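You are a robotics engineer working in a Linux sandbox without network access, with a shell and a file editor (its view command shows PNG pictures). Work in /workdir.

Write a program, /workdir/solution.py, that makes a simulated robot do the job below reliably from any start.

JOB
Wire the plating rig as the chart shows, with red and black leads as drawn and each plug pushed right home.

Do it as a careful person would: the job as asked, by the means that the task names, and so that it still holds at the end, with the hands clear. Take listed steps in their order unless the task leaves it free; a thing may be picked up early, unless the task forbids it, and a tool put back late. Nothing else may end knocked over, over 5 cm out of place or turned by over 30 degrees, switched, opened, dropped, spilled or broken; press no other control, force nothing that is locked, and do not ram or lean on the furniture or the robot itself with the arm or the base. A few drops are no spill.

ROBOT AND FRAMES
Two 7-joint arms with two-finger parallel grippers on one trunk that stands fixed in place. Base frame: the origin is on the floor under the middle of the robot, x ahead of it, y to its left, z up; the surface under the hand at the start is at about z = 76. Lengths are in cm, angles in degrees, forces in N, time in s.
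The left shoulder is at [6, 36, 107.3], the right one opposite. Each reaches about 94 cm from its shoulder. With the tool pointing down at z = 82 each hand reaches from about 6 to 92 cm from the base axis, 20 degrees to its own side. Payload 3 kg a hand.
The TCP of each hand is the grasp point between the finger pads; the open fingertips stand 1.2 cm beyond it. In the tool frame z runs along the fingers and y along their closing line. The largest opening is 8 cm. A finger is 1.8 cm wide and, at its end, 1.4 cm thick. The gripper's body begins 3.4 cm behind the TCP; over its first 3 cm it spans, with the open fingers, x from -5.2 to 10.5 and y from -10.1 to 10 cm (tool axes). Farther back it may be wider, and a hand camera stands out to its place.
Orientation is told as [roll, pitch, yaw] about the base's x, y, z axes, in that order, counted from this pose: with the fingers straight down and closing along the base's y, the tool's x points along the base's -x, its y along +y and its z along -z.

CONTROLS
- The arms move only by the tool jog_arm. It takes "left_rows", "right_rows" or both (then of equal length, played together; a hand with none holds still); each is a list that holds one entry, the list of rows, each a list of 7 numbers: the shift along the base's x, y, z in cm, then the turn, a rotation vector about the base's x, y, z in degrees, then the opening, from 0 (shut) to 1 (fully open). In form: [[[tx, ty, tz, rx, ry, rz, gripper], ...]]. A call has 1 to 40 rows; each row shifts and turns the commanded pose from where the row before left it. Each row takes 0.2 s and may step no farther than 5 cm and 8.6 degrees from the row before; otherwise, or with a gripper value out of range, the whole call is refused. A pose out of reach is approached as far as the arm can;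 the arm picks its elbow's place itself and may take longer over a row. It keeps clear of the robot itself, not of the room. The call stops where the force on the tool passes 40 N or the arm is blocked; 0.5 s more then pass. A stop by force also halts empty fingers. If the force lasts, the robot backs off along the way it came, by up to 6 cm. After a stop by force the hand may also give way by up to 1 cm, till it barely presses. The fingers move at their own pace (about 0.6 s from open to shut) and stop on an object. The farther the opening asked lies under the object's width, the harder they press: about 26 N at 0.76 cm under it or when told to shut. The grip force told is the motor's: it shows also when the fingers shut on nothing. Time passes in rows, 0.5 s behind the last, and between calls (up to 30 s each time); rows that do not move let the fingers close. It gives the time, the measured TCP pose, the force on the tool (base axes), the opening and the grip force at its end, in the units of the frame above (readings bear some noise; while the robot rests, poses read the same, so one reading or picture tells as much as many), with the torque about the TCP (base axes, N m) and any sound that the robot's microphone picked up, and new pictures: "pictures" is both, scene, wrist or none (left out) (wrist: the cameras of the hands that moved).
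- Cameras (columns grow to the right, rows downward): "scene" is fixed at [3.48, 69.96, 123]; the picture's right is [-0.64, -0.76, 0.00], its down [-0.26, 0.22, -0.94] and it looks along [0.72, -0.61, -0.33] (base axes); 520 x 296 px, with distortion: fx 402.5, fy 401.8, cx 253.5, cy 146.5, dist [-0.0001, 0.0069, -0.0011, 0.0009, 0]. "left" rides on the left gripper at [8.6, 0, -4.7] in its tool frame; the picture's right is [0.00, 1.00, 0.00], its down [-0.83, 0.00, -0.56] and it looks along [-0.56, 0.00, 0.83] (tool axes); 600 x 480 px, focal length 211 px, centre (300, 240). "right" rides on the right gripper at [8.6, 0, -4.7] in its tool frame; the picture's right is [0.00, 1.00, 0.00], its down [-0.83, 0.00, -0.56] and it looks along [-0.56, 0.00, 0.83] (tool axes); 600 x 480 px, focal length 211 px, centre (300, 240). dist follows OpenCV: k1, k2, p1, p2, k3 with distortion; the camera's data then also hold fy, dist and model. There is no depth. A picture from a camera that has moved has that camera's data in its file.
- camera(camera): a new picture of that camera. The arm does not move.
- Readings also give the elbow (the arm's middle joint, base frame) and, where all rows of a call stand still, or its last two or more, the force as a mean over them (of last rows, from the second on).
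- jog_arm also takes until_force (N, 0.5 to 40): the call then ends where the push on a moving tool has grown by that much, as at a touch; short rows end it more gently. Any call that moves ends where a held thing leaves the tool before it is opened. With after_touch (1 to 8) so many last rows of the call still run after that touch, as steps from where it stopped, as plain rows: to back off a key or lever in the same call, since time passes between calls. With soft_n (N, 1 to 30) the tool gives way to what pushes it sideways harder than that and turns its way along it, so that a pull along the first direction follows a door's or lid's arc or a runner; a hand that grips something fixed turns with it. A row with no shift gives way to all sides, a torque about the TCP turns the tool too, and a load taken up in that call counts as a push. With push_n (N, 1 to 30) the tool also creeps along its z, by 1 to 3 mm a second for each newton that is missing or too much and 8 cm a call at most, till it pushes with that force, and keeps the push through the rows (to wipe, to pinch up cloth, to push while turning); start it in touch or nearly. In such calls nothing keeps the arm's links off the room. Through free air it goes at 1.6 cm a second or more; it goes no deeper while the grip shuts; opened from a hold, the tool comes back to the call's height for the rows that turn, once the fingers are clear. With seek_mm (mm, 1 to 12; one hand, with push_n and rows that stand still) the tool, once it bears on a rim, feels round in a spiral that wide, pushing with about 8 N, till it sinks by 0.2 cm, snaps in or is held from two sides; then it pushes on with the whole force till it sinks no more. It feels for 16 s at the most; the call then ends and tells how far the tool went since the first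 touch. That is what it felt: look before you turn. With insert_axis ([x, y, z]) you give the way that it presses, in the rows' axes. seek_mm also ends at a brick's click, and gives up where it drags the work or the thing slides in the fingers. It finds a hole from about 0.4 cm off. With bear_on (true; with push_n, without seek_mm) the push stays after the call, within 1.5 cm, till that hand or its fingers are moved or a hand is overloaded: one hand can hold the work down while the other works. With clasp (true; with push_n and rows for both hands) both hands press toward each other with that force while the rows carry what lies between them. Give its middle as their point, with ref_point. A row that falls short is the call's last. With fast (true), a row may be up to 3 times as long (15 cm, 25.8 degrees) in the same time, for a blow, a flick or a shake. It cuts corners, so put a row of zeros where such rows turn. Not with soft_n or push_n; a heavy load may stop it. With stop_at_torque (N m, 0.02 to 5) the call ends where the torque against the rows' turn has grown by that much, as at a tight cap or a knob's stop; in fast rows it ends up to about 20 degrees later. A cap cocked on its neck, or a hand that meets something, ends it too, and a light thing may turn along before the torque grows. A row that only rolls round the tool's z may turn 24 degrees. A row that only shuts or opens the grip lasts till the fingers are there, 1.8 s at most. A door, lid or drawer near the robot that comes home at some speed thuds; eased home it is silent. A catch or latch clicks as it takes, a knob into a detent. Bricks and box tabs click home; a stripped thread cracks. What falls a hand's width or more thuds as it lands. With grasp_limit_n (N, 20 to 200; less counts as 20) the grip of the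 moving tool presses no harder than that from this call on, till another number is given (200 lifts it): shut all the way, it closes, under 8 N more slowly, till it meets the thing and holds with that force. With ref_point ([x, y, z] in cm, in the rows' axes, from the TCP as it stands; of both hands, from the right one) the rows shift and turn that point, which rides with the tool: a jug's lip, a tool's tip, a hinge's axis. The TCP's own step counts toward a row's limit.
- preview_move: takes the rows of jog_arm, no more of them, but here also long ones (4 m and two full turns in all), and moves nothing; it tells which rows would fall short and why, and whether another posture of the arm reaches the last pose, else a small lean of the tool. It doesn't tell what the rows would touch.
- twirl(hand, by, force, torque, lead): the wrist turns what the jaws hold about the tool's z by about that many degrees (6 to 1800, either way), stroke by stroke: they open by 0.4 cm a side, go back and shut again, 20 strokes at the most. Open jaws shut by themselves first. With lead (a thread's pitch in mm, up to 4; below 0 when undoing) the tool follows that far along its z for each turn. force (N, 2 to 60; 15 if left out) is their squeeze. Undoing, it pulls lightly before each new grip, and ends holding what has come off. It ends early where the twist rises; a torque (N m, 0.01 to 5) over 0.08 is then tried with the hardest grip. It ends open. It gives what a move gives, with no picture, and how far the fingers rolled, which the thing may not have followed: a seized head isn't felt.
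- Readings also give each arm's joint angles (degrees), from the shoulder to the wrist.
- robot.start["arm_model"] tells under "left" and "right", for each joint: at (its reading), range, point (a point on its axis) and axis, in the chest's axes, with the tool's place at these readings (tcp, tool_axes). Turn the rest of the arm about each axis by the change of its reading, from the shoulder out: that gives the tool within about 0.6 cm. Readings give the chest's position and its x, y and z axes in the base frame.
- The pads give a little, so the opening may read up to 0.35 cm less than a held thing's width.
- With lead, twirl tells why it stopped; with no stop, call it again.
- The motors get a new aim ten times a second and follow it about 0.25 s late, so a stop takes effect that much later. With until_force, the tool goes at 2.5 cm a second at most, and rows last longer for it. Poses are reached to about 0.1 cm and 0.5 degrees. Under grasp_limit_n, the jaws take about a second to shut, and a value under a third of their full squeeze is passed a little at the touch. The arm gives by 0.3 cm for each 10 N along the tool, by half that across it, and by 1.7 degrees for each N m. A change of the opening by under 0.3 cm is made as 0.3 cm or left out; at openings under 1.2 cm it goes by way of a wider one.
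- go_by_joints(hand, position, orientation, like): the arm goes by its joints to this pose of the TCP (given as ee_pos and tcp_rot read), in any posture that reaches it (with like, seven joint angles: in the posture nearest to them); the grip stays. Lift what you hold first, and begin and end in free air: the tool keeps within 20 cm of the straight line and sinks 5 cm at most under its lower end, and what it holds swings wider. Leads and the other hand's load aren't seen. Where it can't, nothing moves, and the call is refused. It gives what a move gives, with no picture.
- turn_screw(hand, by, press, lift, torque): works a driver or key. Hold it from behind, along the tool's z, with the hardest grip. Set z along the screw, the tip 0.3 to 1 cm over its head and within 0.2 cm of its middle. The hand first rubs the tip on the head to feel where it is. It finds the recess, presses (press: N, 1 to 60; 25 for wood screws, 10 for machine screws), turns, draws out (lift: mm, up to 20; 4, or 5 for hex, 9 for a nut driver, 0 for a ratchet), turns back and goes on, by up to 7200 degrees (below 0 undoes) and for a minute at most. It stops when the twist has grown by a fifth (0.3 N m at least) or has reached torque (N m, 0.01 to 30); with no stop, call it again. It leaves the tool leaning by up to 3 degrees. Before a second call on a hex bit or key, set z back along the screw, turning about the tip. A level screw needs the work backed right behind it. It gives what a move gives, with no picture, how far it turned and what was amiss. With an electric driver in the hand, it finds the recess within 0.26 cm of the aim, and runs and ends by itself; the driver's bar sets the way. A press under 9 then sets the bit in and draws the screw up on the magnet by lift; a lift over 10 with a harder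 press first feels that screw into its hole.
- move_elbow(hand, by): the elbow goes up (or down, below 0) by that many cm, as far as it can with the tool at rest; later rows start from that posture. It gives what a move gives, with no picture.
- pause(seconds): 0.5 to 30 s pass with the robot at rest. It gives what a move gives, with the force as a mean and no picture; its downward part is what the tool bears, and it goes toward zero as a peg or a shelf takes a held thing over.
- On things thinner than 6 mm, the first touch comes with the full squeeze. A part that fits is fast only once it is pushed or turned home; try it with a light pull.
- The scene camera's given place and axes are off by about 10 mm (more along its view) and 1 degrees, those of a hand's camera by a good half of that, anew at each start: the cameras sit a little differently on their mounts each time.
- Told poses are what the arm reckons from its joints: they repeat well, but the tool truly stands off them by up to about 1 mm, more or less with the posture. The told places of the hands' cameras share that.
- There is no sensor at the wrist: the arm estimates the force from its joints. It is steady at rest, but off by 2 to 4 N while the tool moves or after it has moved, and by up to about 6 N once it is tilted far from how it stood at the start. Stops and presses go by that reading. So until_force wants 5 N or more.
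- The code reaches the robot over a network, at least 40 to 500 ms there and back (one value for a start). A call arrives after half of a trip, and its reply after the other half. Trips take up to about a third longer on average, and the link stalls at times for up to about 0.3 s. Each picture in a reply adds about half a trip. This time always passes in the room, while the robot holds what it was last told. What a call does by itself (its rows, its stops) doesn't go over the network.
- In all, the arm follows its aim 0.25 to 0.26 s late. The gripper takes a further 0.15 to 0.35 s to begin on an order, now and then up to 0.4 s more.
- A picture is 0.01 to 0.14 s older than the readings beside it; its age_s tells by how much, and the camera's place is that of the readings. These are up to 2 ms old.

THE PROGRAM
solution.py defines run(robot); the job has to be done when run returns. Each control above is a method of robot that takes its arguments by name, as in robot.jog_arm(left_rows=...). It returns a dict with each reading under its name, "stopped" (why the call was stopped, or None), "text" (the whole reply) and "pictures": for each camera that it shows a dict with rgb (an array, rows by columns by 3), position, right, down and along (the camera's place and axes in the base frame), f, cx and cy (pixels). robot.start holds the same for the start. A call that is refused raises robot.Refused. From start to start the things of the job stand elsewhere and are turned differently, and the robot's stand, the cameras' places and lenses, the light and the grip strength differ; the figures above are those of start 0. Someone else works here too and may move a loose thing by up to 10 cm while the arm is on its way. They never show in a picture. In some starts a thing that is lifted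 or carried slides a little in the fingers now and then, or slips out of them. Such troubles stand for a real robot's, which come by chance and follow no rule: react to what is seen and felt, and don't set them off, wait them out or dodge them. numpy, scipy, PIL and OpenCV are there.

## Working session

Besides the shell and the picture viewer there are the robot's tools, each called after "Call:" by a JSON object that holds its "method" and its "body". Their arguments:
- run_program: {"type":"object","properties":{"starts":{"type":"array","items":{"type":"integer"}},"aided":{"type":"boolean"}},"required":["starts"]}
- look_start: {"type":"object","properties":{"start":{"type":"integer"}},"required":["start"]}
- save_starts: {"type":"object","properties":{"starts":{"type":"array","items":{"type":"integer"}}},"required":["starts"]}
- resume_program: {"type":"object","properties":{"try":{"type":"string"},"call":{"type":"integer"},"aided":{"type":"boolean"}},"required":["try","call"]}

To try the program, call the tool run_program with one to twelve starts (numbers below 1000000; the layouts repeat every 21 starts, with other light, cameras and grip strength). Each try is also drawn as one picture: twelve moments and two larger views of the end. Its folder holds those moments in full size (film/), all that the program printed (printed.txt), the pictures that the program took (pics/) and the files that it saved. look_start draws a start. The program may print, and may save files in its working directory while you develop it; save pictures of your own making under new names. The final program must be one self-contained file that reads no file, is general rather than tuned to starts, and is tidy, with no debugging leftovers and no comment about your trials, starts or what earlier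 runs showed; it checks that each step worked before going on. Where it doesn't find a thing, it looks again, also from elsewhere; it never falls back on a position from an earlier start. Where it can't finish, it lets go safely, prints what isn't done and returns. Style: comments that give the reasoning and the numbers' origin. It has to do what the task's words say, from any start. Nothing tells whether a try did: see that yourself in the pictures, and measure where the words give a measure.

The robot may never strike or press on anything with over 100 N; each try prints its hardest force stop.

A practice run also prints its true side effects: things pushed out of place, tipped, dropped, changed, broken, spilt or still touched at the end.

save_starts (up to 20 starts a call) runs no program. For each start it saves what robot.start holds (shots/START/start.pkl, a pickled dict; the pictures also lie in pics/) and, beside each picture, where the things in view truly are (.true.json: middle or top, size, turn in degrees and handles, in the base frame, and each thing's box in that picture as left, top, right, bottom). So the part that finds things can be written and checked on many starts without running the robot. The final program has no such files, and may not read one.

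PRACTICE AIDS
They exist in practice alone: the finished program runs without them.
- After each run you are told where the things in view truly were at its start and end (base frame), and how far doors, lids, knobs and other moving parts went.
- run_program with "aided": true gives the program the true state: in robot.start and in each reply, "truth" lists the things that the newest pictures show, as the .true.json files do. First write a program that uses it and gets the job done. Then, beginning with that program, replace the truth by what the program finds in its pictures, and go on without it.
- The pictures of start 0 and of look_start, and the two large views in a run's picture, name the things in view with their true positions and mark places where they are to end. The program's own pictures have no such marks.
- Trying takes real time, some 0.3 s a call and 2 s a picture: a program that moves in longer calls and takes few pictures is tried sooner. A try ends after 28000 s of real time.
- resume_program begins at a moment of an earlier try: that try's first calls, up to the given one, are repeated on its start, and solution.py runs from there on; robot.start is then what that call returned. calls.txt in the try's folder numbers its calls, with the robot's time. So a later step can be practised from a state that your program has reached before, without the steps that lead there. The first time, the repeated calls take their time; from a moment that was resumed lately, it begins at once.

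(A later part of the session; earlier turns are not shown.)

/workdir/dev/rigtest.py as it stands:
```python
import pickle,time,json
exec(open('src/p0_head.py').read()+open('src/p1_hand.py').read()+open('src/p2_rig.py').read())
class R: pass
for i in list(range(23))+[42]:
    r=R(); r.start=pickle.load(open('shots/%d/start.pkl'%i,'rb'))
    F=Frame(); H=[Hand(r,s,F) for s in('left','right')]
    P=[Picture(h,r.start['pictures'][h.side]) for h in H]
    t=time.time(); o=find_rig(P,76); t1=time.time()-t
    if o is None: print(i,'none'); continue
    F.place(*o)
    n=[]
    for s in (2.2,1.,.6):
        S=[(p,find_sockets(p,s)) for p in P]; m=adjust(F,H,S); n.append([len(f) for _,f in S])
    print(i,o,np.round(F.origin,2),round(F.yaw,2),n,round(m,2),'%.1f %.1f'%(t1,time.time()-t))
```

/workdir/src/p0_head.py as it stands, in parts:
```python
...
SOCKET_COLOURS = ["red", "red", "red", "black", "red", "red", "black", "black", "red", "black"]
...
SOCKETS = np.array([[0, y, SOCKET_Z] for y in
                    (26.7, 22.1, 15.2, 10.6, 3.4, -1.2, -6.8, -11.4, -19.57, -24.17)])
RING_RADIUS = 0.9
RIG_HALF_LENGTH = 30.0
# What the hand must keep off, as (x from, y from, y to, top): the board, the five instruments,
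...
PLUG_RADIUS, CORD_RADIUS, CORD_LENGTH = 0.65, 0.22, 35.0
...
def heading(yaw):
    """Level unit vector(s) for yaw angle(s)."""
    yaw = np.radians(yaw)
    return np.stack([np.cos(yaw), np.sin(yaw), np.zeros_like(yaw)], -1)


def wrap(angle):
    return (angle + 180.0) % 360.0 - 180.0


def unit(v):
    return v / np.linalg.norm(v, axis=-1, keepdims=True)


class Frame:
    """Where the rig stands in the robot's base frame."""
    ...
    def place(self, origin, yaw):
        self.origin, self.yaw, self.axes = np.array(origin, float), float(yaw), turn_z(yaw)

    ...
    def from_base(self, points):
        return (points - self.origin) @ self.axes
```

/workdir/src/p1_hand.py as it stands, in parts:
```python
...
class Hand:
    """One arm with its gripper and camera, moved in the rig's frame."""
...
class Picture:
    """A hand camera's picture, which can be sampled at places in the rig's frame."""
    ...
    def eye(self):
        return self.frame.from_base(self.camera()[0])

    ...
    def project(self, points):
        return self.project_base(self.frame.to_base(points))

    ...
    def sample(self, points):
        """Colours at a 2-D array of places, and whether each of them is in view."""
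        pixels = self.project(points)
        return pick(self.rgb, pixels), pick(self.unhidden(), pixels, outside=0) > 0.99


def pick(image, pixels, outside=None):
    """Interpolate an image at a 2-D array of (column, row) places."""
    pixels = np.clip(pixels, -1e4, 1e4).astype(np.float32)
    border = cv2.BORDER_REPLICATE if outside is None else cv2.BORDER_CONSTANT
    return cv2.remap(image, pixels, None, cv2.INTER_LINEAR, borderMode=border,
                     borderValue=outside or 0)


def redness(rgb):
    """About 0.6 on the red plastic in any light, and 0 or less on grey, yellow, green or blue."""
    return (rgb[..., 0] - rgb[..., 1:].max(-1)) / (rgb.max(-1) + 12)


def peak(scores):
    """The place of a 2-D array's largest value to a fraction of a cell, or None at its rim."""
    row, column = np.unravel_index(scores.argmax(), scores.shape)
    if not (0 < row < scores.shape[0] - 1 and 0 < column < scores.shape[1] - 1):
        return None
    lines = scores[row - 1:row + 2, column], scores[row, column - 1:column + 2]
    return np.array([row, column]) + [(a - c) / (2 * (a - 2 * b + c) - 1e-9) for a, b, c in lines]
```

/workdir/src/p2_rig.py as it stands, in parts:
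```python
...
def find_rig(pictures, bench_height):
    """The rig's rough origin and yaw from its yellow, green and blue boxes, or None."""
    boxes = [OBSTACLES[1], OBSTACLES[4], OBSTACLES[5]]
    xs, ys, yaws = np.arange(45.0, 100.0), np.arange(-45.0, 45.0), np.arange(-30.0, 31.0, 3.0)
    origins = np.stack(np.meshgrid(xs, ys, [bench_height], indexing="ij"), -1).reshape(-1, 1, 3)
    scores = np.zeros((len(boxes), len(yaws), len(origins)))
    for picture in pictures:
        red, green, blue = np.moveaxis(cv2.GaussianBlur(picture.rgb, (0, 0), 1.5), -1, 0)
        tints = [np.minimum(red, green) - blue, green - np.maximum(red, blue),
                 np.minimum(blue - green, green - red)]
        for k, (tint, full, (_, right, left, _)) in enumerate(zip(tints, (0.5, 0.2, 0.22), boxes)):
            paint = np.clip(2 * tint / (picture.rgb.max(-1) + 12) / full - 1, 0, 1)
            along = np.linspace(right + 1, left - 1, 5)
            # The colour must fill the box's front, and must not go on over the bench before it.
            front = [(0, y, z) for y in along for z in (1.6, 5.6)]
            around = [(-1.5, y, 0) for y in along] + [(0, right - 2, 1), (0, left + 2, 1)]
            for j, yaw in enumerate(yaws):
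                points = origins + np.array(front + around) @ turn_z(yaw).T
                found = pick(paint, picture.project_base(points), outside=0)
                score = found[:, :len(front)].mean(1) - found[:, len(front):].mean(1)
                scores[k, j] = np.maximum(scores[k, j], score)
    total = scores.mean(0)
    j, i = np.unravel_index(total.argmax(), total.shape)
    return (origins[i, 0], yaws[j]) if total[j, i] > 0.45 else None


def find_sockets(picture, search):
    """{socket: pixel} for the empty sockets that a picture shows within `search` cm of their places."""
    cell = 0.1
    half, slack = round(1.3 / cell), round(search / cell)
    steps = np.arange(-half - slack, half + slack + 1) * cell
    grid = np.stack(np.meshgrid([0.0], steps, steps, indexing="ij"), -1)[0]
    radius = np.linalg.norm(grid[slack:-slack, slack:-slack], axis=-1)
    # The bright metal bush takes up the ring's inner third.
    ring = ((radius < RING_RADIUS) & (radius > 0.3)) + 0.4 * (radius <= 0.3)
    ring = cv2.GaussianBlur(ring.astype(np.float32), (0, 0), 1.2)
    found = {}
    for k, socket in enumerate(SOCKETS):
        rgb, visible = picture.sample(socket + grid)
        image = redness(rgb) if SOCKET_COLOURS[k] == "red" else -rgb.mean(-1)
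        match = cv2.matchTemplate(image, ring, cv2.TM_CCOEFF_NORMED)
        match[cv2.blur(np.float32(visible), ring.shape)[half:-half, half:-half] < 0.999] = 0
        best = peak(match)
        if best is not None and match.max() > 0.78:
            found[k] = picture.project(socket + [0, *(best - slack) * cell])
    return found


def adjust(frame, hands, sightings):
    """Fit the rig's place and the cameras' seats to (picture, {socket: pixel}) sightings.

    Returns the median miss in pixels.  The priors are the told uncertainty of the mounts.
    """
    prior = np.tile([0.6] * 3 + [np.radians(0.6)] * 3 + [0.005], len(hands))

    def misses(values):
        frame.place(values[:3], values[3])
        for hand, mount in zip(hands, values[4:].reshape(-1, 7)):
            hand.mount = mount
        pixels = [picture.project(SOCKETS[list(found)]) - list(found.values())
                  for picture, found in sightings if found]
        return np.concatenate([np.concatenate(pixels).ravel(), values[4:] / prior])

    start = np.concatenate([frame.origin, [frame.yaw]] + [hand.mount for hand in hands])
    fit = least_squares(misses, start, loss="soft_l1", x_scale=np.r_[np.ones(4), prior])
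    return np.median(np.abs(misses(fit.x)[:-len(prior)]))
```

```bash
cd /workdir; python3 - <<'E'
s=open('src/p2_rig.py').read()
s=s.replace("""            front = [(0, y, z) for y in along for z in (1.6, 5.6)]
            around = [(-1.5, y, 0) for y in along] + [(0, right - 2, 1), (0, left + 2, 1)]""",
"""            front = [(0, y, z) for y in along for z in (1.3, 2.4, 5.2)]
            around = [(-0.5, y, 0) for y in along] + [(0, right - 1, 1), (0, left + 1, 1)]""")
s=s.replace("np.arange(-30.0, 31.0, 3.0)","np.arange(-30.0, 31.0, 2.0)")
old=s[s.index("    found = {}\n"):s.index("def adjust")]
new='''    matches = []
    for socket, colour in zip(SOCKETS, SOCKET_COLOURS):
        rgb, visible = picture.sample(socket + grid)
        image = redness(rgb) if colour == "red" else -rgb.mean(-1)
        match = cv2.matchTemplate(image, ring, cv2.TM_CCOEFF_NORMED)
        match[cv2.blur(np.float32(visible), ring.shape)[half:-half, half:-half] < 0.999] = 0
        matches.append(np.maximum(match, 0))
    # The rings must agree on their shift, which keeps any one from taking its neighbour's place.
    agreed = sum(cv2.dilate(match, np.ones((9, 9))) ** 4 + match ** 4 for match in matches)
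    apart = np.indices(agreed.shape).T - np.unravel_index(agreed.argmax(), agreed.shape)
    near = np.linalg.norm(apart, axis=-1).T < 1.3 / cell
    found = {}
    for k, match in enumerate(matches):
        best = peak(match * near)
        if best is not None and (match * near).max() > 0.78:
            found[k] = picture.project(SOCKETS[k] + [0, *(best - slack) * cell])
    return found


'''
s=s.replace(old,new)
open('src/p2_rig.py','w').write(s)
E
sed -i 's/(2.2,1.,.6)/(4.,2.,1.)/' dev/rigtest.py; python3 dev/rigtest.py
```

```text
0 (array([79.,  3., 76.]), np.float64(0.0)) [79.39  2.56 75.38] 0.38 [[10, 10], [10, 10], [10, 10]] 0.04 1.0 1.1
1 (array([79.,  3., 76.]), np.float64(0.0)) [78.87  2.53 75.52] -0.27 [[10, 9], [10, 9], [10, 9]] 0.06 0.9 1.0
2 (array([79.,  2., 76.]), np.float64(2.0)) [78.92  3.15 75.99] 0.33 [[10, 10], [10, 10], [10, 10]] 0.05 0.9 0.9
3 (array([79.,  8., 76.]), np.float64(2.0)) [78.7   8.15 76.03] -0.12 [[8, 8], [10, 10], [10, 10]] 0.06 0.8 0.9
4 (array([81., -8., 76.]), np.float64(2.0)) [79.1  -7.17 75.31] -0.29 [[4, 7], [10, 7], [10, 7]] 0.03 0.9 1.0
5 (array([80., -7., 76.]), np.float64(0.0)) [79.04 -7.08 76.  ] 0.12 [[10, 10], [10, 10], [10, 10]] 0.05 1.0 1.1
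6 (array([79., -1., 76.]), np.float64(0.0)) [79.45 -1.84 74.73] -0.15 [[10, 8], [10, 8], [10, 8]] 0.06 1.0 1.1
7 (array([80., -3., 76.]), np.float64(0.0)) [78.72 -2.04 76.04] -0.05 [[10, 10], [10, 10], [10, 10]] 0.04 1.0 1.1
8 (array([75.,  3., 76.]), np.float64(2.0)) [74.19  3.01 75.95] -0.11 [[6, 6], [10, 10], [10, 10]] 0.09 1.0 1.1
9 (array([80.,  8., 76.]), np.float64(2.0)) [78.93  8.04 76.29] 0.15 [[7, 8], [10, 10], [10, 10]] 0.06 1.0 1.1
10 (array([80.,  2., 76.]), np.float64(0.0)) [79.19  2.44 76.83] -0.53 [[10, 10], [10, 10], [10, 10]] 0.07 1.0 1.1
11 (array([80., -2., 76.]), np.float64(0.0)) [79.22 -1.64 76.39] -0.56 [[10, 10], [10, 10], [10, 10]] 0.03 1.0 1.1
12 (array([80.,  2., 76.]), np.float64(0.0)) [79.08  2.72 77.07] -0.12 [[10, 10], [7, 10], [7, 10]] 0.06 1.0 1.1
13 (array([79., -7., 76.]), np.float64(0.0)) [78.73 -6.92 76.14] 0.16 [[10, 7], [10, 8], [10, 8]] 0.05 1.0 1.1
14 (array([79.,  8., 76.]), np.float64(2.0)) [78.57  8.02 75.81] -0.1 [[7, 8], [10, 10], [10, 10]] 0.06 1.0 1.0
15 (array([80., -2., 76.]), np.float64(0.0)) [79.03 -2.17 76.18] -0.13 [[10, 8], [10, 9], [10, 9]] 0.06 0.9 1.0
16 (array([80.,  3., 76.]), np.float64(2.0)) [79.43  2.23 75.67] 0.05 [[8, 8], [10, 10], [10, 10]] 0.11 0.9 1.0
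17 (array([79., -1., 76.]), np.float64(0.0)) [78.38 -1.99 76.23] -0.34 [[10, 9], [10, 10], [10, 10]] 0.06 0.9 1.0
18 (array([80.,  7., 76.]), np.float64(0.0)) [79.26  7.59 76.4 ] -0.42 [[7, 10], [10, 10], [7, 10]] 0.04 0.9 1.0
19 (array([79.,  3., 76.]), np.float64(0.0)) [78.61  2.6  75.75] 0.07 [[10, 10], [10, 10], [10, 10]] 0.05 1.0 1.1
20 (array([80., -7., 76.]), np.float64(0.0)) [78.92 -7.33 76.59] 0.44 [[10, 7], [10, 10], [10, 10]] 0.06 1.1 1.1
21 (array([79.,  3., 76.]), np.float64(-2.0)) [78.92  3.25 75.63] 0.31 [[7, 6], [10, 10], [10, 10]] 0.06 1.1 1.2
22 (array([81.,  3., 76.]), np.float64(0.0)) [79.47  3.06 76.69] -0.03 [[7, 8], [10, 10], [10, 10]] 0.03 1.2 1.3
42 (array([80.,  3., 76.]), np.float64(0.0)) [78.64  2.84 76.84] 0.16 [[10, 5], [10, 7], [10, 7]] 0.07 1.2 1.3
```

```bash
cd /workdir; python3 - <<'E'
s=open('src/p2_rig.py').read()
s=s.replace("""        best = peak(match * near)
        if best is not None and (match * near).max() > 0.78:""","""        best = peak(match, near)
        if best is not None and match[near].max() > 0.78:""")
open('src/p2_rig.py','w').write(s)
s=open('src/p1_hand.py').read()
old=s[s.index("def peak("):]
s=s.replace(old,'''def peak(scores, within=True):
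    """Where a 2-D array is largest, to a fraction of a cell; None if that is no true summit."""
    row, column = np.unravel_index(np.where(within, scores, -np.inf).argmax(), scores.shape)
    if not (0 < row < scores.shape[0] - 1 and 0 < column < scores.shape[1] - 1):
        return None
    lines = scores[row - 1:row + 2, column], scores[row, column - 1:column + 2]
    if np.max(lines) > scores[row, column]:
        return None
    return np.array([row, column]) + [(a - c) / (2 * (a - 2 * b + c) - 1e-9) for a, b, c in lines]

''')
open('src/p1_hand.py','w').write(s)
E
cat > src/p3_leads.py <<'E'

# --------------------------------------------------------------------------------------------
# Seeing loose leads

class Plug:
    """A plug that lies on the bench: its colour, middle, and the way its pin points."""

    def __init__(self, colour, middle, yaw, score):
        self.colour, self.middle, self.yaw, self.score = colour, middle, wrap(yaw), score
        self.cord = None        # points along its cord, 1 cm apart
        self.mate = None        # the loose plug at the cord's other end, if one was seen

    def at(self, along):
        return self.middle + along * heading(self.yaw)

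    def __str__(self):
        return f"{self.colour} plug at ({self.middle[0]:.1f}, {self.middle[1]:.1f})"


def plug_probes(middle, yaws, eye):
    """Named groups of points in and around plugs' outlines as seen from `eye`, for each yaw."""
    axis = heading(yaws)[:, None]
    view = unit(middle - eye)
    side = unit(np.cross(axis, view))
    # Seen at a slant, the body's round end faces reach out along its axis by this much.
    bulge = PLUG_RADIUS * np.abs(axis @ view)[..., None] / np.sqrt(1 - (axis @ view) ** 2)[..., None]

    def points(alongs, asides, stretch=0.0):
        along, aside = (g.reshape(1, -1, 1) for g in np.meshgrid(alongs, asides))
        return middle + (along + stretch * bulge) * axis + aside * side

    inner, outer = (-0.42, 0.0, 0.42), 0.95
    return {"rear": points((-1.65, -1.2, -0.7), inner), "front": points((0.0, 0.55, 1.05), inner),
            "left": points(np.linspace(-1.6, 1.0, 6), (outer,)),
            "right": points(np.linspace(-1.6, 1.0, 6), (-outer,)),
            "ahead": points((1.6, 2.0), (-0.5, 0.5), 0.65),
            "behind": points((-2.2, -2.6), (-0.62, 0.62), -0.3),
            "cord": points((-2.3, -2.8, -3.4, -4.0), (0.0,)),
            "pin": points((1.9, 2.2, 2.5), (0.0,), 0.3),
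            "beyond": points((3.5, 4.0, 4.5), (0.0,))}


class BenchView:
    """A picture laid flat on the bench, as maps of red plastic, black plastic and brass."""

    HEIGHT = 0.4                # between a cord's axis and a plug's

    def __init__(self, picture, bounds, cell):
        self.eye, self.cell = picture.eye, cell
        (x0, x1), (y0, y1) = bounds
        self.corner = np.array([x0, y0])
        grid = np.stack(np.meshgrid(np.arange(x0, x1, cell), np.arange(y0, y1, cell),
                                    [self.HEIGHT], indexing="ij"), -1)[:, :, 0]
        rgb, visible = picture.sample(grid)
        rig = [(x, y, z) for x in (-0.4, 8.0) for y in (-30, 30) for z in (0.0, 10.2)]
        behind_rig = np.zeros(picture.rgb.shape[:2], np.float32)
        outline = np.clip(picture.project(np.array(rig)), -3e4, 3e4)
        cv2.fillConvexPoly(behind_rig, cv2.convexHull(np.int32(outline)), 1)
        hidden = (pick(behind_rig, picture.project(grid)) > 0) & (grid[..., 0] > -0.6)
        self.visible = np.float32(visible & ~hidden & (grid[..., 0] > BENCH_EDGE))
        # The bare bench is grey, which takes out the camera's colour cast.
        bare = rgb[self.visible > 0]
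        cast = np.median(bare / (bare.mean(-1, keepdims=True) + 1), 0) if len(bare) else 1.0
        rgb = self.rgb = cv2.GaussianBlur(np.float32(rgb / cast), (0, 0), 0.08 / cell)
        red = np.clip((redness(rgb) - 0.08) / 0.36, 0, 1)
        # Black is judged against the bench close by, so that broad shadows drop out.
        value = rgb.max(-1)
        disc = cv2.getStructuringElement(cv2.MORPH_ELLIPSE, (int(3.0 / cell) | 1,) * 2)
        bench = cv2.morphologyEx(cv2.GaussianBlur(value * self.visible, (0, 0), 0.2 / cell),
                                 cv2.MORPH_CLOSE, disc)
        black = np.clip((0.85 - value / (bench + 1)) / 0.38, 0, 1) * (1 - red)
        brass = np.clip((np.minimum(rgb[..., 0], rgb[..., 1]) - rgb[..., 2]) / (value + 12) / 0.2, 0, 1)
        self.maps = {"red": red * self.visible, "black": black * self.visible,
                     "brass": brass * self.visible}

    def cells(self, points):
        """The map's (column, row) at which places in space appear."""
        flat = self.eye + (points - self.eye) * ((self.HEIGHT - self.eye[2])
                                                 / (points[..., 2:] - self.eye[2]))
        return ((flat[..., :2] - self.corner) / self.cell)[..., ::-1]

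    def read(self, image, points):
        return pick(image, self.cells(points).reshape(len(points), -1, 2),
                    outside=0).reshape(points.shape[:-1])

    def fit_plug(self, colour, middle, yaws, reach, spacing):
        """The best-fitting plug within `reach` of a place."""
        steps = np.arange(-reach, reach + 1e-6, spacing)
        shifts = np.stack(np.meshgrid(steps, steps, [0.0]), -1).reshape(-1, 3)
        probes = plug_probes(middle, yaws, self.eye)

        def mean(name, image=self.maps[colour]):
            places = self.cells(probes[name])[None] + shifts[:, None, None, 1::-1] / self.cell
            return pick(image, places.reshape(len(shifts), -1, 2),
                        outside=0).reshape(places.shape[:-1]).mean(-1)

        rear, front, left, right = (mean(name) for name in ("rear", "front", "left", "right"))
        # A thick body with bare bench around it; cord behind and brass ahead tell its direction.
        score = (0.5 * np.minimum(rear, front) + 0.25 * (rear + front) - 0.2 * (left + right)
                 - 0.3 * mean("ahead") - 0.2 * mean("behind") - 0.1 * mean("beyond")
                 + 0.15 * mean("cord") + 0.2 * mean("pin", self.maps["brass"]))
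        i, j = np.unravel_index(score.argmax(), score.shape)
        return Plug(colour, middle + shifts[i], yaws[j], score[i, j])

    def refine(self, plug):
        return self.fit_plug(plug.colour, plug.middle, plug.yaw + np.arange(-12.0, 13.0, 2.0),
                             0.48, 0.06)

    def plugs(self):
        """Every loose plug in view."""
        found = []
        for colour in ("red", "black"):
            thick = cv2.GaussianBlur(self.maps[colour], (0, 0), 0.5 / self.cell)
            summits = thick == cv2.dilate(thick, np.ones((int(1.6 / self.cell) | 1,) * 2))
            for index in np.argwhere(summits & (thick > 0.5)):
                place = np.array([*(self.corner + index * self.cell), PLUG_RADIUS])
                plug = self.fit_plug(colour, place, np.arange(0.0, 360.0, 10.0), 1.5, 0.25)
                if plug.score > 0.4:
                    found.append(self.refine(plug))
        return distinct([plug for plug in found if plug.score > 0.55])


def distinct(plugs):
    """Keep the best fit of each plug that was found more than once."""
    kept = []
    for plug in sorted(plugs, key=lambda plug: -plug.score):
        def same(other):
            apart = other.at(-0.3) - plug.at(-0.3)
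            along = abs(apart @ heading(other.yaw))
            return along < 3.0 and apart @ apart - along ** 2 < 0.9 ** 2
        if not any(same(other) for other in kept):
            kept.append(plug)
    return kept

E
sed -i 's/^RIG_HALF_LENGTH = 30.0/RIG_HALF_LENGTH = 30.0\nBENCH_EDGE = -20.0/' src/p0_head.py
cat > dev/plugtest0.py <<'E'
import pickle,time,json,sys
exec(''.join(open('src/%s.py'%n).read() for n in('p0_head','p1_hand','p2_rig','p3_leads')))
class R: pass
ims=[]
for i in list(range(23))+[42]:
    r=R(); r.start=pickle.load(open('shots/%d/start.pkl'%i,'rb'))
    F=Frame(); H=[Hand(r,s,F) for s in('left','right')]
    P=[Picture(h,r.start['pictures'][h.side]) for h in H]
    F.place(*find_rig(P,76))
    for s in (4,2,1): adjust(F,H,[(p,find_sockets(p,s)) for p in P])
    T={}
    for c in ['scene','left','right']:
        for t in json.load(open('shots/%d/pics/000_%s.true.json'%(i,c)))['things']:
            if 'plug' in t['name']: T[tuple(t['centre'])]=t['name'].split()[0]
    for p in P:
        t=time.time(); v=BenchView(p,((-21,8),(-45,45)),.15); pl=v.plugs(); dt=time.time()-t
        good=[];bad=[];used=set()
        for q in pl:
            d={k:np.linalg.norm((F.from_base(np.array(k))-q.middle)[:2]) for k in T if T[k]==q.colour}; k=min(d,key=d.get)
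            if d[k]<1.6: good.append(q.score); used.add(k)
            else: bad.append((q.colour,np.round(q.middle[:2],1).tolist(),round(float(q.score),2)))
        miss=[(T[k],k[:2]) for k in T if k not in used and abs(k[1]-p.tcp[1])<32]
        print(i,p.hand.side,len(good),'min %.2f'%min(good),'bad',bad,'miss',miss,'%.1f'%dt)
        if i in (0,5,10,12,13,17):
            a=np.clip(v.rgb*1.2,0,255).astype(np.uint8)[...,::-1].copy(); m=np.uint8(np.stack([v.maps['black'],v.maps['brass'],v.maps['red']],-1)*255)
            for q in pl:
                c=v.cells(np.array([q.at(-2.9),q.at(2.9)])); cv2.arrowedLine(a,tuple(np.int32(c[0])),tuple(np.int32(c[1])),(0,255,0),1)
            ims.append(np.hstack([a[::-1,::-1],m[::-1,::-1]])[40:])
cv2.imwrite('dev/a.png',np.vstack(ims))
E
python3 dev/plugtest0.py
```

```text
0 left 10 min 0.96 bad [] miss [] 0.1
0 right 10 min 0.88 bad [] miss [] 0.1
1 left 10 min 1.00 bad [] miss [] 0.1
1 right 8 min 1.04 bad [] miss [] 0.1
2 left 10 min 1.12 bad [] miss [] 0.1
2 right 10 min 0.96 bad [] miss [] 0.1
3 left 10 min 0.96 bad [('red', [-16.6, -19.7], 0.59)] miss [] 0.1
3 right 10 min 1.11 bad [] miss [] 0.1
4 left 10 min 1.13 bad [] miss [] 0.1
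4 right 10 min 0.89 bad [] miss [] 0.1
5 left 10 min 0.99 bad [] miss [] 0.1
5 right 10 min 0.99 bad [] miss [] 0.1
6 left 9 min 1.03 bad [] miss [] 0.1
6 right 10 min 1.05 bad [('red', [-6.4, -11.5], 0.63)] miss [] 0.1
7 left 10 min 1.04 bad [] miss [] 0.1
7 right 9 min 1.14 bad [('black', [-9.0, 29.8], 0.7)] miss [] 0.1
8 left 10 min 1.12 bad [] miss [] 0.1
8 right 9 min 1.06 bad [('black', [-12.3, 25.8], 0.73)] miss [] 0.1
9 left 10 min 1.16 bad [] miss [] 0.1
9 right 9 min 1.09 bad [] miss [] 0.1
10 left 10 min 0.93 bad [('red', [-11.5, -6.2], 0.67), ('red', [-10.5, 5.7], 0.6)] miss [] 0.2
10 right 10 min 0.77 bad [('red', [-11.4, -6.4], 0.62), ('red', [-10.5, 5.4], 0.58)] miss [] 0.1
11 left 10 min 1.11 bad [('red', [-8.5, 5.6], 0.58)] miss [] 0.1
11 right 10 min 0.74 bad [] miss [] 0.1
12 left 10 min 0.88 bad [] miss [] 0.2
12 right 10 min 0.97 bad [] miss [] 0.1
13 left 9 min 0.84 bad [] miss [] 0.1
13 right 10 min 1.11 bad [] miss [] 0.1
14 left 10 min 0.85 bad [('red', [-11.2, 1.8], 0.64)] miss [] 0.2
14 right 10 min 1.05 bad [('red', [-11.1, 2.4], 0.7)] miss [] 0.2
15 left 9 min 1.05 bad [('red', [-11.5, 14.7], 0.66), ('red', [-16.0, -21.9], 0.66), ('red', [-10.9, 8.9], 0.62)] miss [] 0.2
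15 right 9 min 1.03 bad [('red', [-11.6, 13.6], 0.62), ('red', [-11.1, 7.7], 0.59)] miss [] 0.1
16 left 10 min 1.15 bad [] miss [] 0.1
16 right 10 min 1.11 bad [] miss [] 0.1
17 left 10 min 0.99 bad [] miss [] 0.1
17 right 10 min 1.06 bad [] miss [] 0.1
18 left 10 min 1.13 bad [('black', [-15.7, 10.7], 0.6), ('red', [-17.6, -19.6], 0.6)] miss [] 0.1
18 right 10 min 1.10 bad [('red', [-17.5, -20.3], 0.56), ('black', [-15.4, 13.8], 0.56)] miss [] 0.1
19 left 10 min 1.09 bad [] miss [] 0.1
19 right 10 min 1.16 bad [] miss [] 0.1
20 left 10 min 1.09 bad [('red', [-3.9, -0.8], 0.66), ('red', [-16.9, -20.0], 0.61)] miss [] 0.2
20 right 10 min 1.14 bad [('red', [-3.7, -2.3], 0.7), ('red', [-2.3, 9.4], 0.59)] miss [] 0.2
21 left 10 min 0.90 bad [('red', [-7.1, -0.2], 0.55)] miss [] 0.1
21 right 10 min 0.98 bad [] miss [] 0.1
22 left 10 min 1.17 bad [('red', [-12.0, 6.2], 0.56)] miss [] 0.2
22 right 9 min 0.95 bad [] miss [] 0.1
42 left 10 min 1.13 bad [('red', [-7.3, -0.4], 0.65)] miss [] 0.2
42 right 10 min 1.16 bad [('red', [-7.5, -1.2], 0.68), ('red', [-9.2, -17.6], 0.55)] miss [] 0.2
```

View /workdir/dev/a.png

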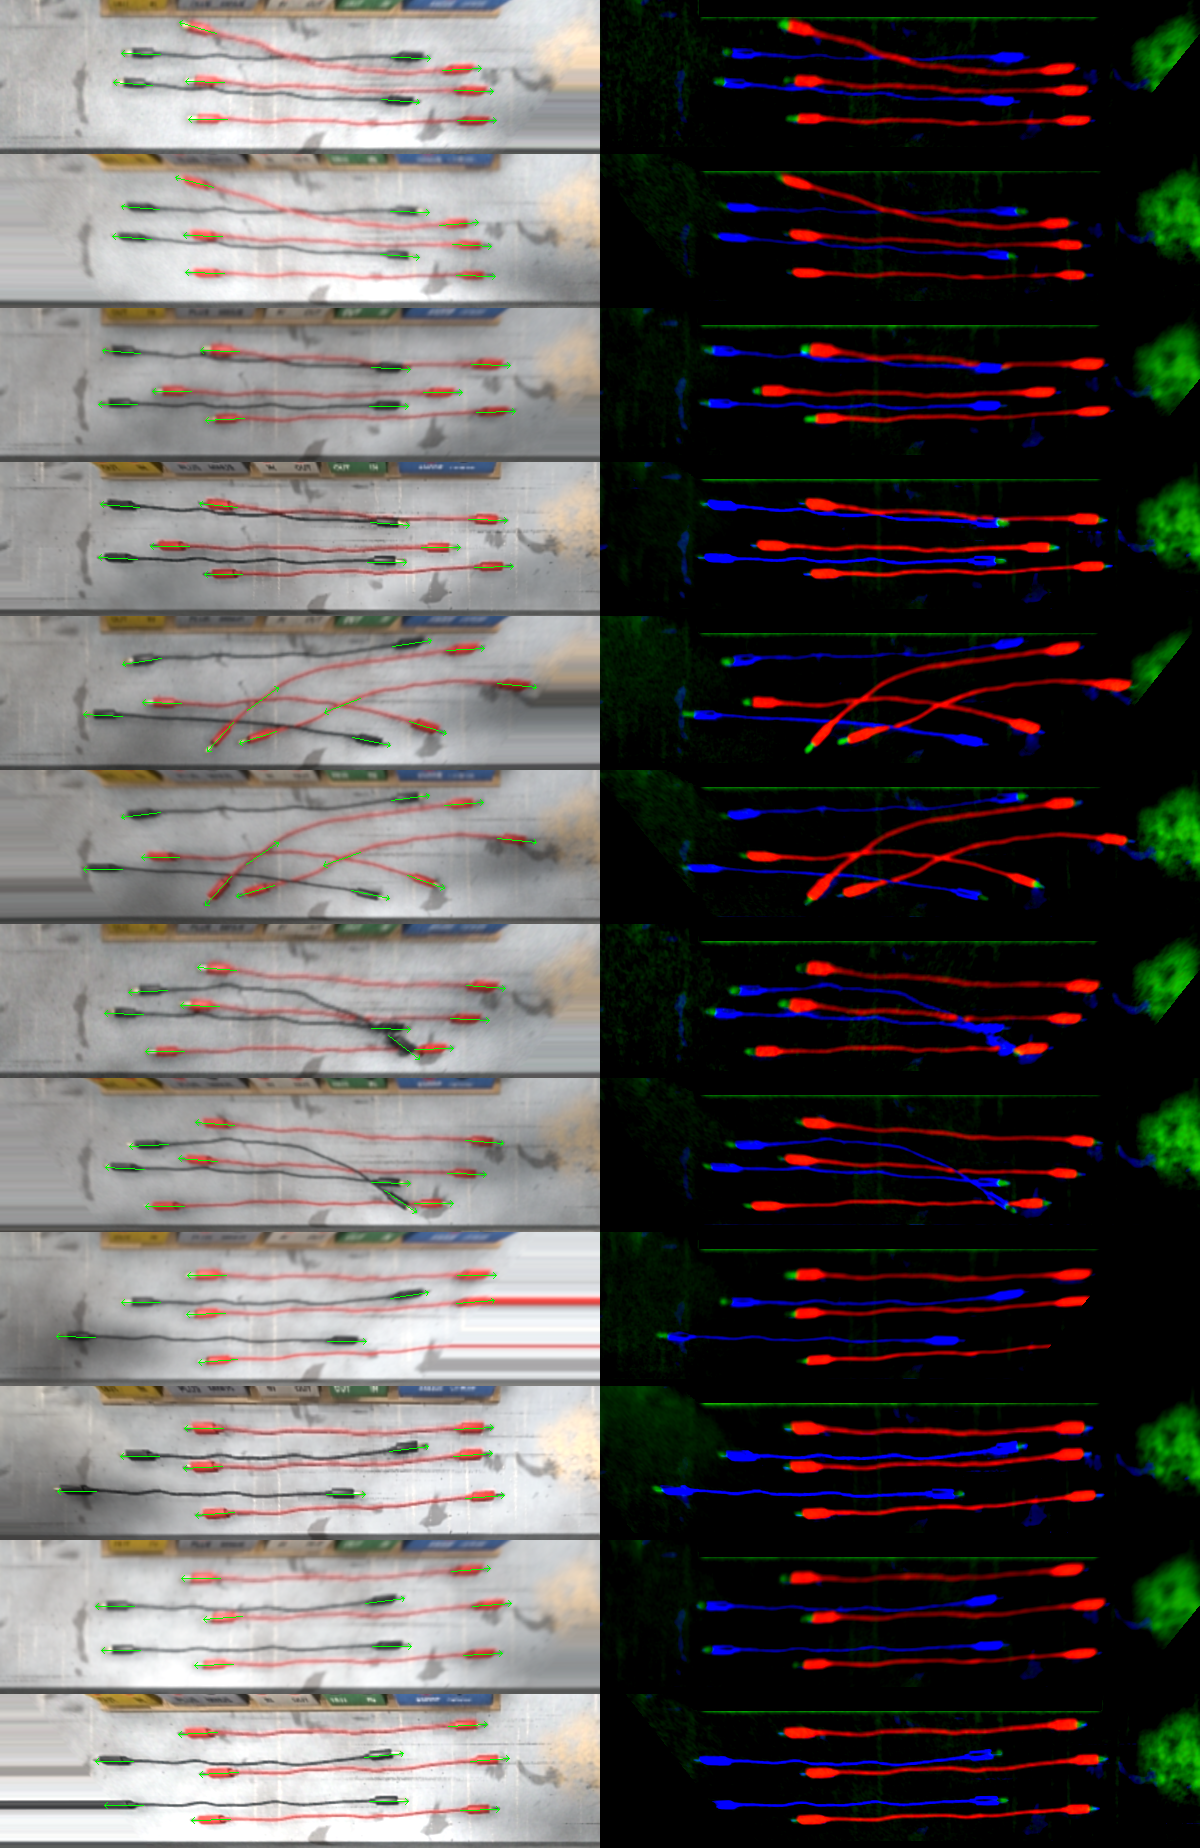

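```bash
cd /workdir; ls; ls src dev runs; cat src/p0_head.py src/p1_hand.py
```

```text
dev
pics
runs
shots
solution.py
src
start0
dev:
a.png
b.png
ba0.py
base.py
c.png
e1.py
e2.py
e3.py
face.py
map0.py
mont.py
plugtest0.py
rigtest.py
top.py
x0.pkl

runs:
002_start1
004_start0
005_start0
006_start0

src:
p0_head.py
p1_hand.py
p2_rig.py
p3_leads.py
"""Wire the plating rig with five banana leads, as its chart shows.

Plan
  1. Find the rig, and use its ten sockets as a target to calibrate both hand cameras.
  2. Pull the leads out of the strip in front of the rig into lanes on the free bench to its
     left.  The hand is 20 cm wide, so leads close to the rig are first raked away from it.
  3. Make the connections from right to left, fetching one lead at a time.  In this order no
     finished loop of cord comes to lie on a plug that is still to be picked up.
  4. Look at every plug after letting go of it, and at all ten again at the end.

Lengths are in cm, angles in degrees, forces in N.  Unless told otherwise, places are in the
rig's frame: origin on the bench under the middle of the instruments' fronts, x into the
sockets, y to the left, z up.  A hand's pose is (x, y, z, yaw, lean): the fingers point down,
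lean forward by `lean`, and `yaw` is the way in which a plug held between them points.
"""
import cv2
import numpy as np
from scipy.optimize import least_squares
from scipy.spatial.transform import Rotation

# The rig.  Its sizes were triangulated from hand-camera pictures.
SOCKET_NAMES = ["SWITCH BOX OUT", "SWITCH BOX IN", "POWER SUPPLY PLUS", "POWER SUPPLY MINUS",
                "AMMETER IN", "AMMETER OUT", "RHEOSTAT OUT", "RHEOSTAT IN",
                "TANK ANODE", "TANK CATHODE"]
SOCKET_COLOURS = ["red", "red", "red", "black", "red", "red", "black", "black", "red", "black"]
SOCKET_Z = 3.72
SOCKETS = np.array([[0, y, SOCKET_Z] for y in
                    (26.7, 22.1, 15.2, 10.6, 3.4, -1.2, -6.8, -11.4, -19.57, -24.17)])
RING_RADIUS = 0.9
RIG_HALF_LENGTH = 30.0
BENCH_EDGE = -20.0
# What the hand must keep off, as (x from, y from, y to, top): the board, the five instruments,
# the toggle switch, the rheostat's knob, the tank's rods, and the chart and clutter behind.
OBSTACLES = [(-0.4, -30.0, 30.0, 0.7),
             (0.0, 20.2, 28.5, 6.8), (0.0, 7.2, 18.6, 8.8), (0.0, -3.2, 5.5, 9.8),
             (0.0, -13.1, -4.9, 6.8), (0.0, -28.6, -14.7, 6.8),
             (2.0, 22.0, 27.0, 9.5), (1.8, -11.5, -6.5, 9.0), (0.9, -28.6, -14.7, 10.2),
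             (9.5, -200.0, 200.0, 30.0)]

# A plug, along its axis from its middle: strain relief, body, brass pin.
PLUG_TAIL, BODY_REAR, BODY_FRONT, PIN_TIP = -2.9, -1.9, 1.3, 2.9
PLUG_RADIUS, CORD_RADIUS, CORD_LENGTH = 0.65, 0.22, 35.0

FULL_OPENING = 8.0
TOOL_DOWN = np.diag([-1.0, 1.0, -1.0])     # the tool's axes at zero roll, pitch and yaw


class Trouble(Exception):
    """A step did not work; the caller may look again and retry."""


def turn_z(angle):
    return Rotation.from_euler("z", angle, degrees=True).as_matrix()


def tool_axes(yaw, lean):
    return Rotation.from_euler("yz", [-lean, yaw], degrees=True).as_matrix() @ TOOL_DOWN


def heading(yaw):
    """Level unit vector(s) for yaw angle(s)."""
    yaw = np.radians(yaw)
    return np.stack([np.cos(yaw), np.sin(yaw), np.zeros_like(yaw)], -1)


def wrap(angle):
    return (angle + 180.0) % 360.0 - 180.0


def unit(v):
    return v / np.linalg.norm(v, axis=-1, keepdims=True)


class Frame:
    """Where the rig stands in the robot's base frame."""

    def __init__(self):
        self.place(np.zeros(3), 0.0)

    def place(self, origin, yaw):
        self.origin, self.yaw, self.axes = np.array(origin, float), float(yaw), turn_z(yaw)

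    def to_base(self, points):
        return points @ self.axes.T + self.origin

    def from_base(self, points):
        return (points - self.origin) @ self.axes


# --------------------------------------------------------------------------------------------
# Hands and their pictures

class Hand:
    """One arm with its gripper and camera, moved in the rig's frame."""

    # From the arm model: shoulder to wrist with the arm stretched, the wrist's offset from the
    # last joint's axis, and how far the TCP lies along that axis.
    STRETCH, WRIST_OFFSET, TOOL_LENGTH = 71.9, 8.8, 20.7

    def __init__(self, robot, side, frame):
        self.robot, self.side, self.frame = robot, side, frame
        self.sign = 1 if side == "left" else -1
        model = robot.start["arm_model"][side]
        self.shoulder = (np.array(robot.start["chest position"])
                         + np.array(model["point"][0]) @ np.array(robot.start["chest axes"]))
        self.roll_range = model["range"][6]
        self.reading = robot.start
        self.opening = self.width
        # The camera's true seat: shift (cm) and turn (rad) in its own axes, focal length ratio.
        self.mount = np.zeros(7)

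    @property
    def width(self):
        return self.reading[self.side + "_grip_width"]

    @property
    def pose(self):
        _, pitch, yaw = self.reading[self.side + "_tcp_rot"]
        place = self.frame.from_base(np.array(self.reading[self.side + "_ee_pos"]))
        return np.array([*place, wrap(yaw - self.frame.yaw), -pitch])

    @property
    def axes(self):
        """The tool's measured axes (columns), with what little roll it has."""
        turn = Rotation.from_euler("xyz", self.reading[self.side + "_tcp_rot"], degrees=True)
        return self.frame.axes.T @ turn.as_matrix() @ TOOL_DOWN

    def reach_margin(self, pose):
        """Spare reach at a pose in cm; 10 degrees to the wrist's stop count as 1 cm."""
        axes = self.frame.axes @ tool_axes(*pose[3:])
        hub = self.frame.to_base(np.array(pose[:3])) - self.TOOL_LENGTH * axes[:, 2]
        back = self.shoulder - hub
        across = unit(back - (back @ axes[:, 2]) * axes[:, 2])
        stretch = np.linalg.norm(back - self.WRIST_OFFSET * across)
        roll = self.sign * np.degrees(np.arctan2(across @ axes[:, 1], across @ axes[:, 0]))
        return min(self.STRETCH - stretch, (self.roll_range[1] - roll) / 10,
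                   (roll - self.roll_range[0]) / 10)

    def move(self, *poses, opening=None, step=3.5, turn=7.0, touch=None):
        """Go through the poses in straight lines, `step` cm or `turn` degrees a row.

        With `touch` (N) the move ends where it meets that force, and True is returned then.
        Any other stop raises Trouble.
        """
        if opening is not None:
            self.opening = opening
        last, axes, rows = self.pose, self.axes, []
        for goal in np.array(poses, float):
            way = goal - last
            count = max(np.linalg.norm(way[:3]) / step, np.linalg.norm(way[3:]) / turn, 1)
            count = int(np.ceil(count))
            for i in range(1, count + 1):
                next_axes = tool_axes(*(last + way * i / count)[3:])
                spin = Rotation.from_matrix(next_axes @ axes.T).as_rotvec(degrees=True)
                rows.append([*(self.frame.axes @ way[:3] / count), *(self.frame.axes @ spin)])
                axes = next_axes
            last = goal
        for first in range(0, len(rows), 40):
            stopped = self._jog(rows[first:first + 40], touch)
            if stopped and touch:
                return True
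            if stopped:
                raise Trouble(f"the {self.side} hand {stopped}")
        if np.linalg.norm(self.pose[:3] - last[:3]) > 1.0:
            raise Trouble(f"the {self.side} hand fell short of its goal")
        return False

    def shift(self, x=0.0, y=0.0, z=0.0, **options):
        return self.move(self.pose + [x, y, z, 0, 0], **options)

    def grip(self, opening):
        """Set the fingers and give them time; returns the width that they stop at."""
        self.opening = opening
        self._jog([[0.0] * 6] * 3, None)
        return self.width

    def _jog(self, rows, touch):
        opening = float(np.clip(self.opening / FULL_OPENING, 0, 1))
        arguments = {self.side + "_rows": [[[*map(float, row), opening] for row in rows]]}
        if touch:
            arguments["until_force"] = touch
        try:
            self.reading = self.robot.jog_arm(pictures="none", **arguments)
        except self.robot.Refused as refusal:
            raise Trouble(f"a move was refused: {refusal}")
        return self.reading["stopped"]

    def look(self):
        return Picture(self, self.robot.camera(camera=self.side)["pictures"][self.side])


class Picture:
    """A hand camera's picture, which can be sampled at places in the rig's frame."""

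    def __init__(self, hand, data):
        self.hand, self.frame, self.data = hand, hand.frame, data
        self.rgb = np.asarray(data["rgb"], np.float32)
        self.told_axes = np.array([data["right"], data["down"], data["along"]], float).T
        self.tcp = self.frame.to_base(hand.pose[:3])
        self.tool, self.width = self.frame.axes @ hand.axes, hand.width

    def camera(self):
        """The camera's place and axes in the base frame, corrected for its true seat."""
        mount = self.hand.mount
        return (np.array(self.data["position"]) + self.told_axes @ mount[:3],
                self.told_axes @ Rotation.from_rotvec(mount[3:6]).as_matrix())

    @property
    def eye(self):
        return self.frame.from_base(self.camera()[0])

    def project_base(self, points):
        place, axes = self.camera()
        seen = (points - place) @ axes
        scale = self.data["f"] * (1 + self.hand.mount[6]) / np.maximum(seen[..., 2:], 1e-3)
        return seen[..., :2] * scale + [self.data["cx"], self.data["cy"]]

    def project(self, points):
        return self.project_base(self.frame.to_base(points))

    def unhidden(self):
        """1 where the picture shows the room, 0 where it shows the hand itself."""
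        mask = np.ones(self.rgb.shape[:2], np.float32)
        half = self.width / 2
        # Each finger's outline with 2 mm to spare, and the underside of the hand's body.
        parts = [[(x, side * (half + y), z) for x in (-1.2, 1.2)
                  for y, z in ((-0.2, 1.4), (1.7, 1.4), (-0.2, -3.6), (3.0, -3.6))]
                 for side in (-1, 1)]
        parts.append([(x, y, z) for x in (2.6,) for y in (-12, 12) for z in (-3.2, -7.0)])
        for corners in parts:
            pixels = self.project_base(np.array(corners) @ self.tool.T + self.tcp)
            cv2.fillConvexPoly(mask, cv2.convexHull(np.int32(np.round(pixels))), 0)
        return mask

    def sample(self, points):
        """Colours at a 2-D array of places, and whether each of them is in view."""
        pixels = self.project(points)
        return pick(self.rgb, pixels), pick(self.unhidden(), pixels, outside=0) > 0.99


def pick(image, pixels, outside=None):
    """Interpolate an image at a 2-D array of (column, row) places."""
    pixels = np.clip(pixels, -1e4, 1e4).astype(np.float32)
    border = cv2.BORDER_REPLICATE if outside is None else cv2.BORDER_CONSTANT
    return cv2.remap(image, pixels, None, cv2.INTER_LINEAR, borderMode=border,
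                     borderValue=outside or 0)


def redness(rgb):
    """About 0.6 on the red plastic in any light, and 0 or less on grey, yellow, green or blue."""
    return (rgb[..., 0] - rgb[..., 1:].max(-1)) / (rgb.max(-1) + 12)


def peak(scores, within=True):
    """Where a 2-D array is largest, to a fraction of a cell; None if that is no true summit."""
    row, column = np.unravel_index(np.where(within, scores, -np.inf).argmax(), scores.shape)
    if not (0 < row < scores.shape[0] - 1 and 0 < column < scores.shape[1] - 1):
        return None
    lines = scores[row - 1:row + 2, column], scores[row, column - 1:column + 2]
    if np.max(lines) > scores[row, column]:
        return None
    return np.array([row, column]) + [(a - c) / (2 * (a - 2 * b + c) - 1e-9) for a, b, c in lines]
```

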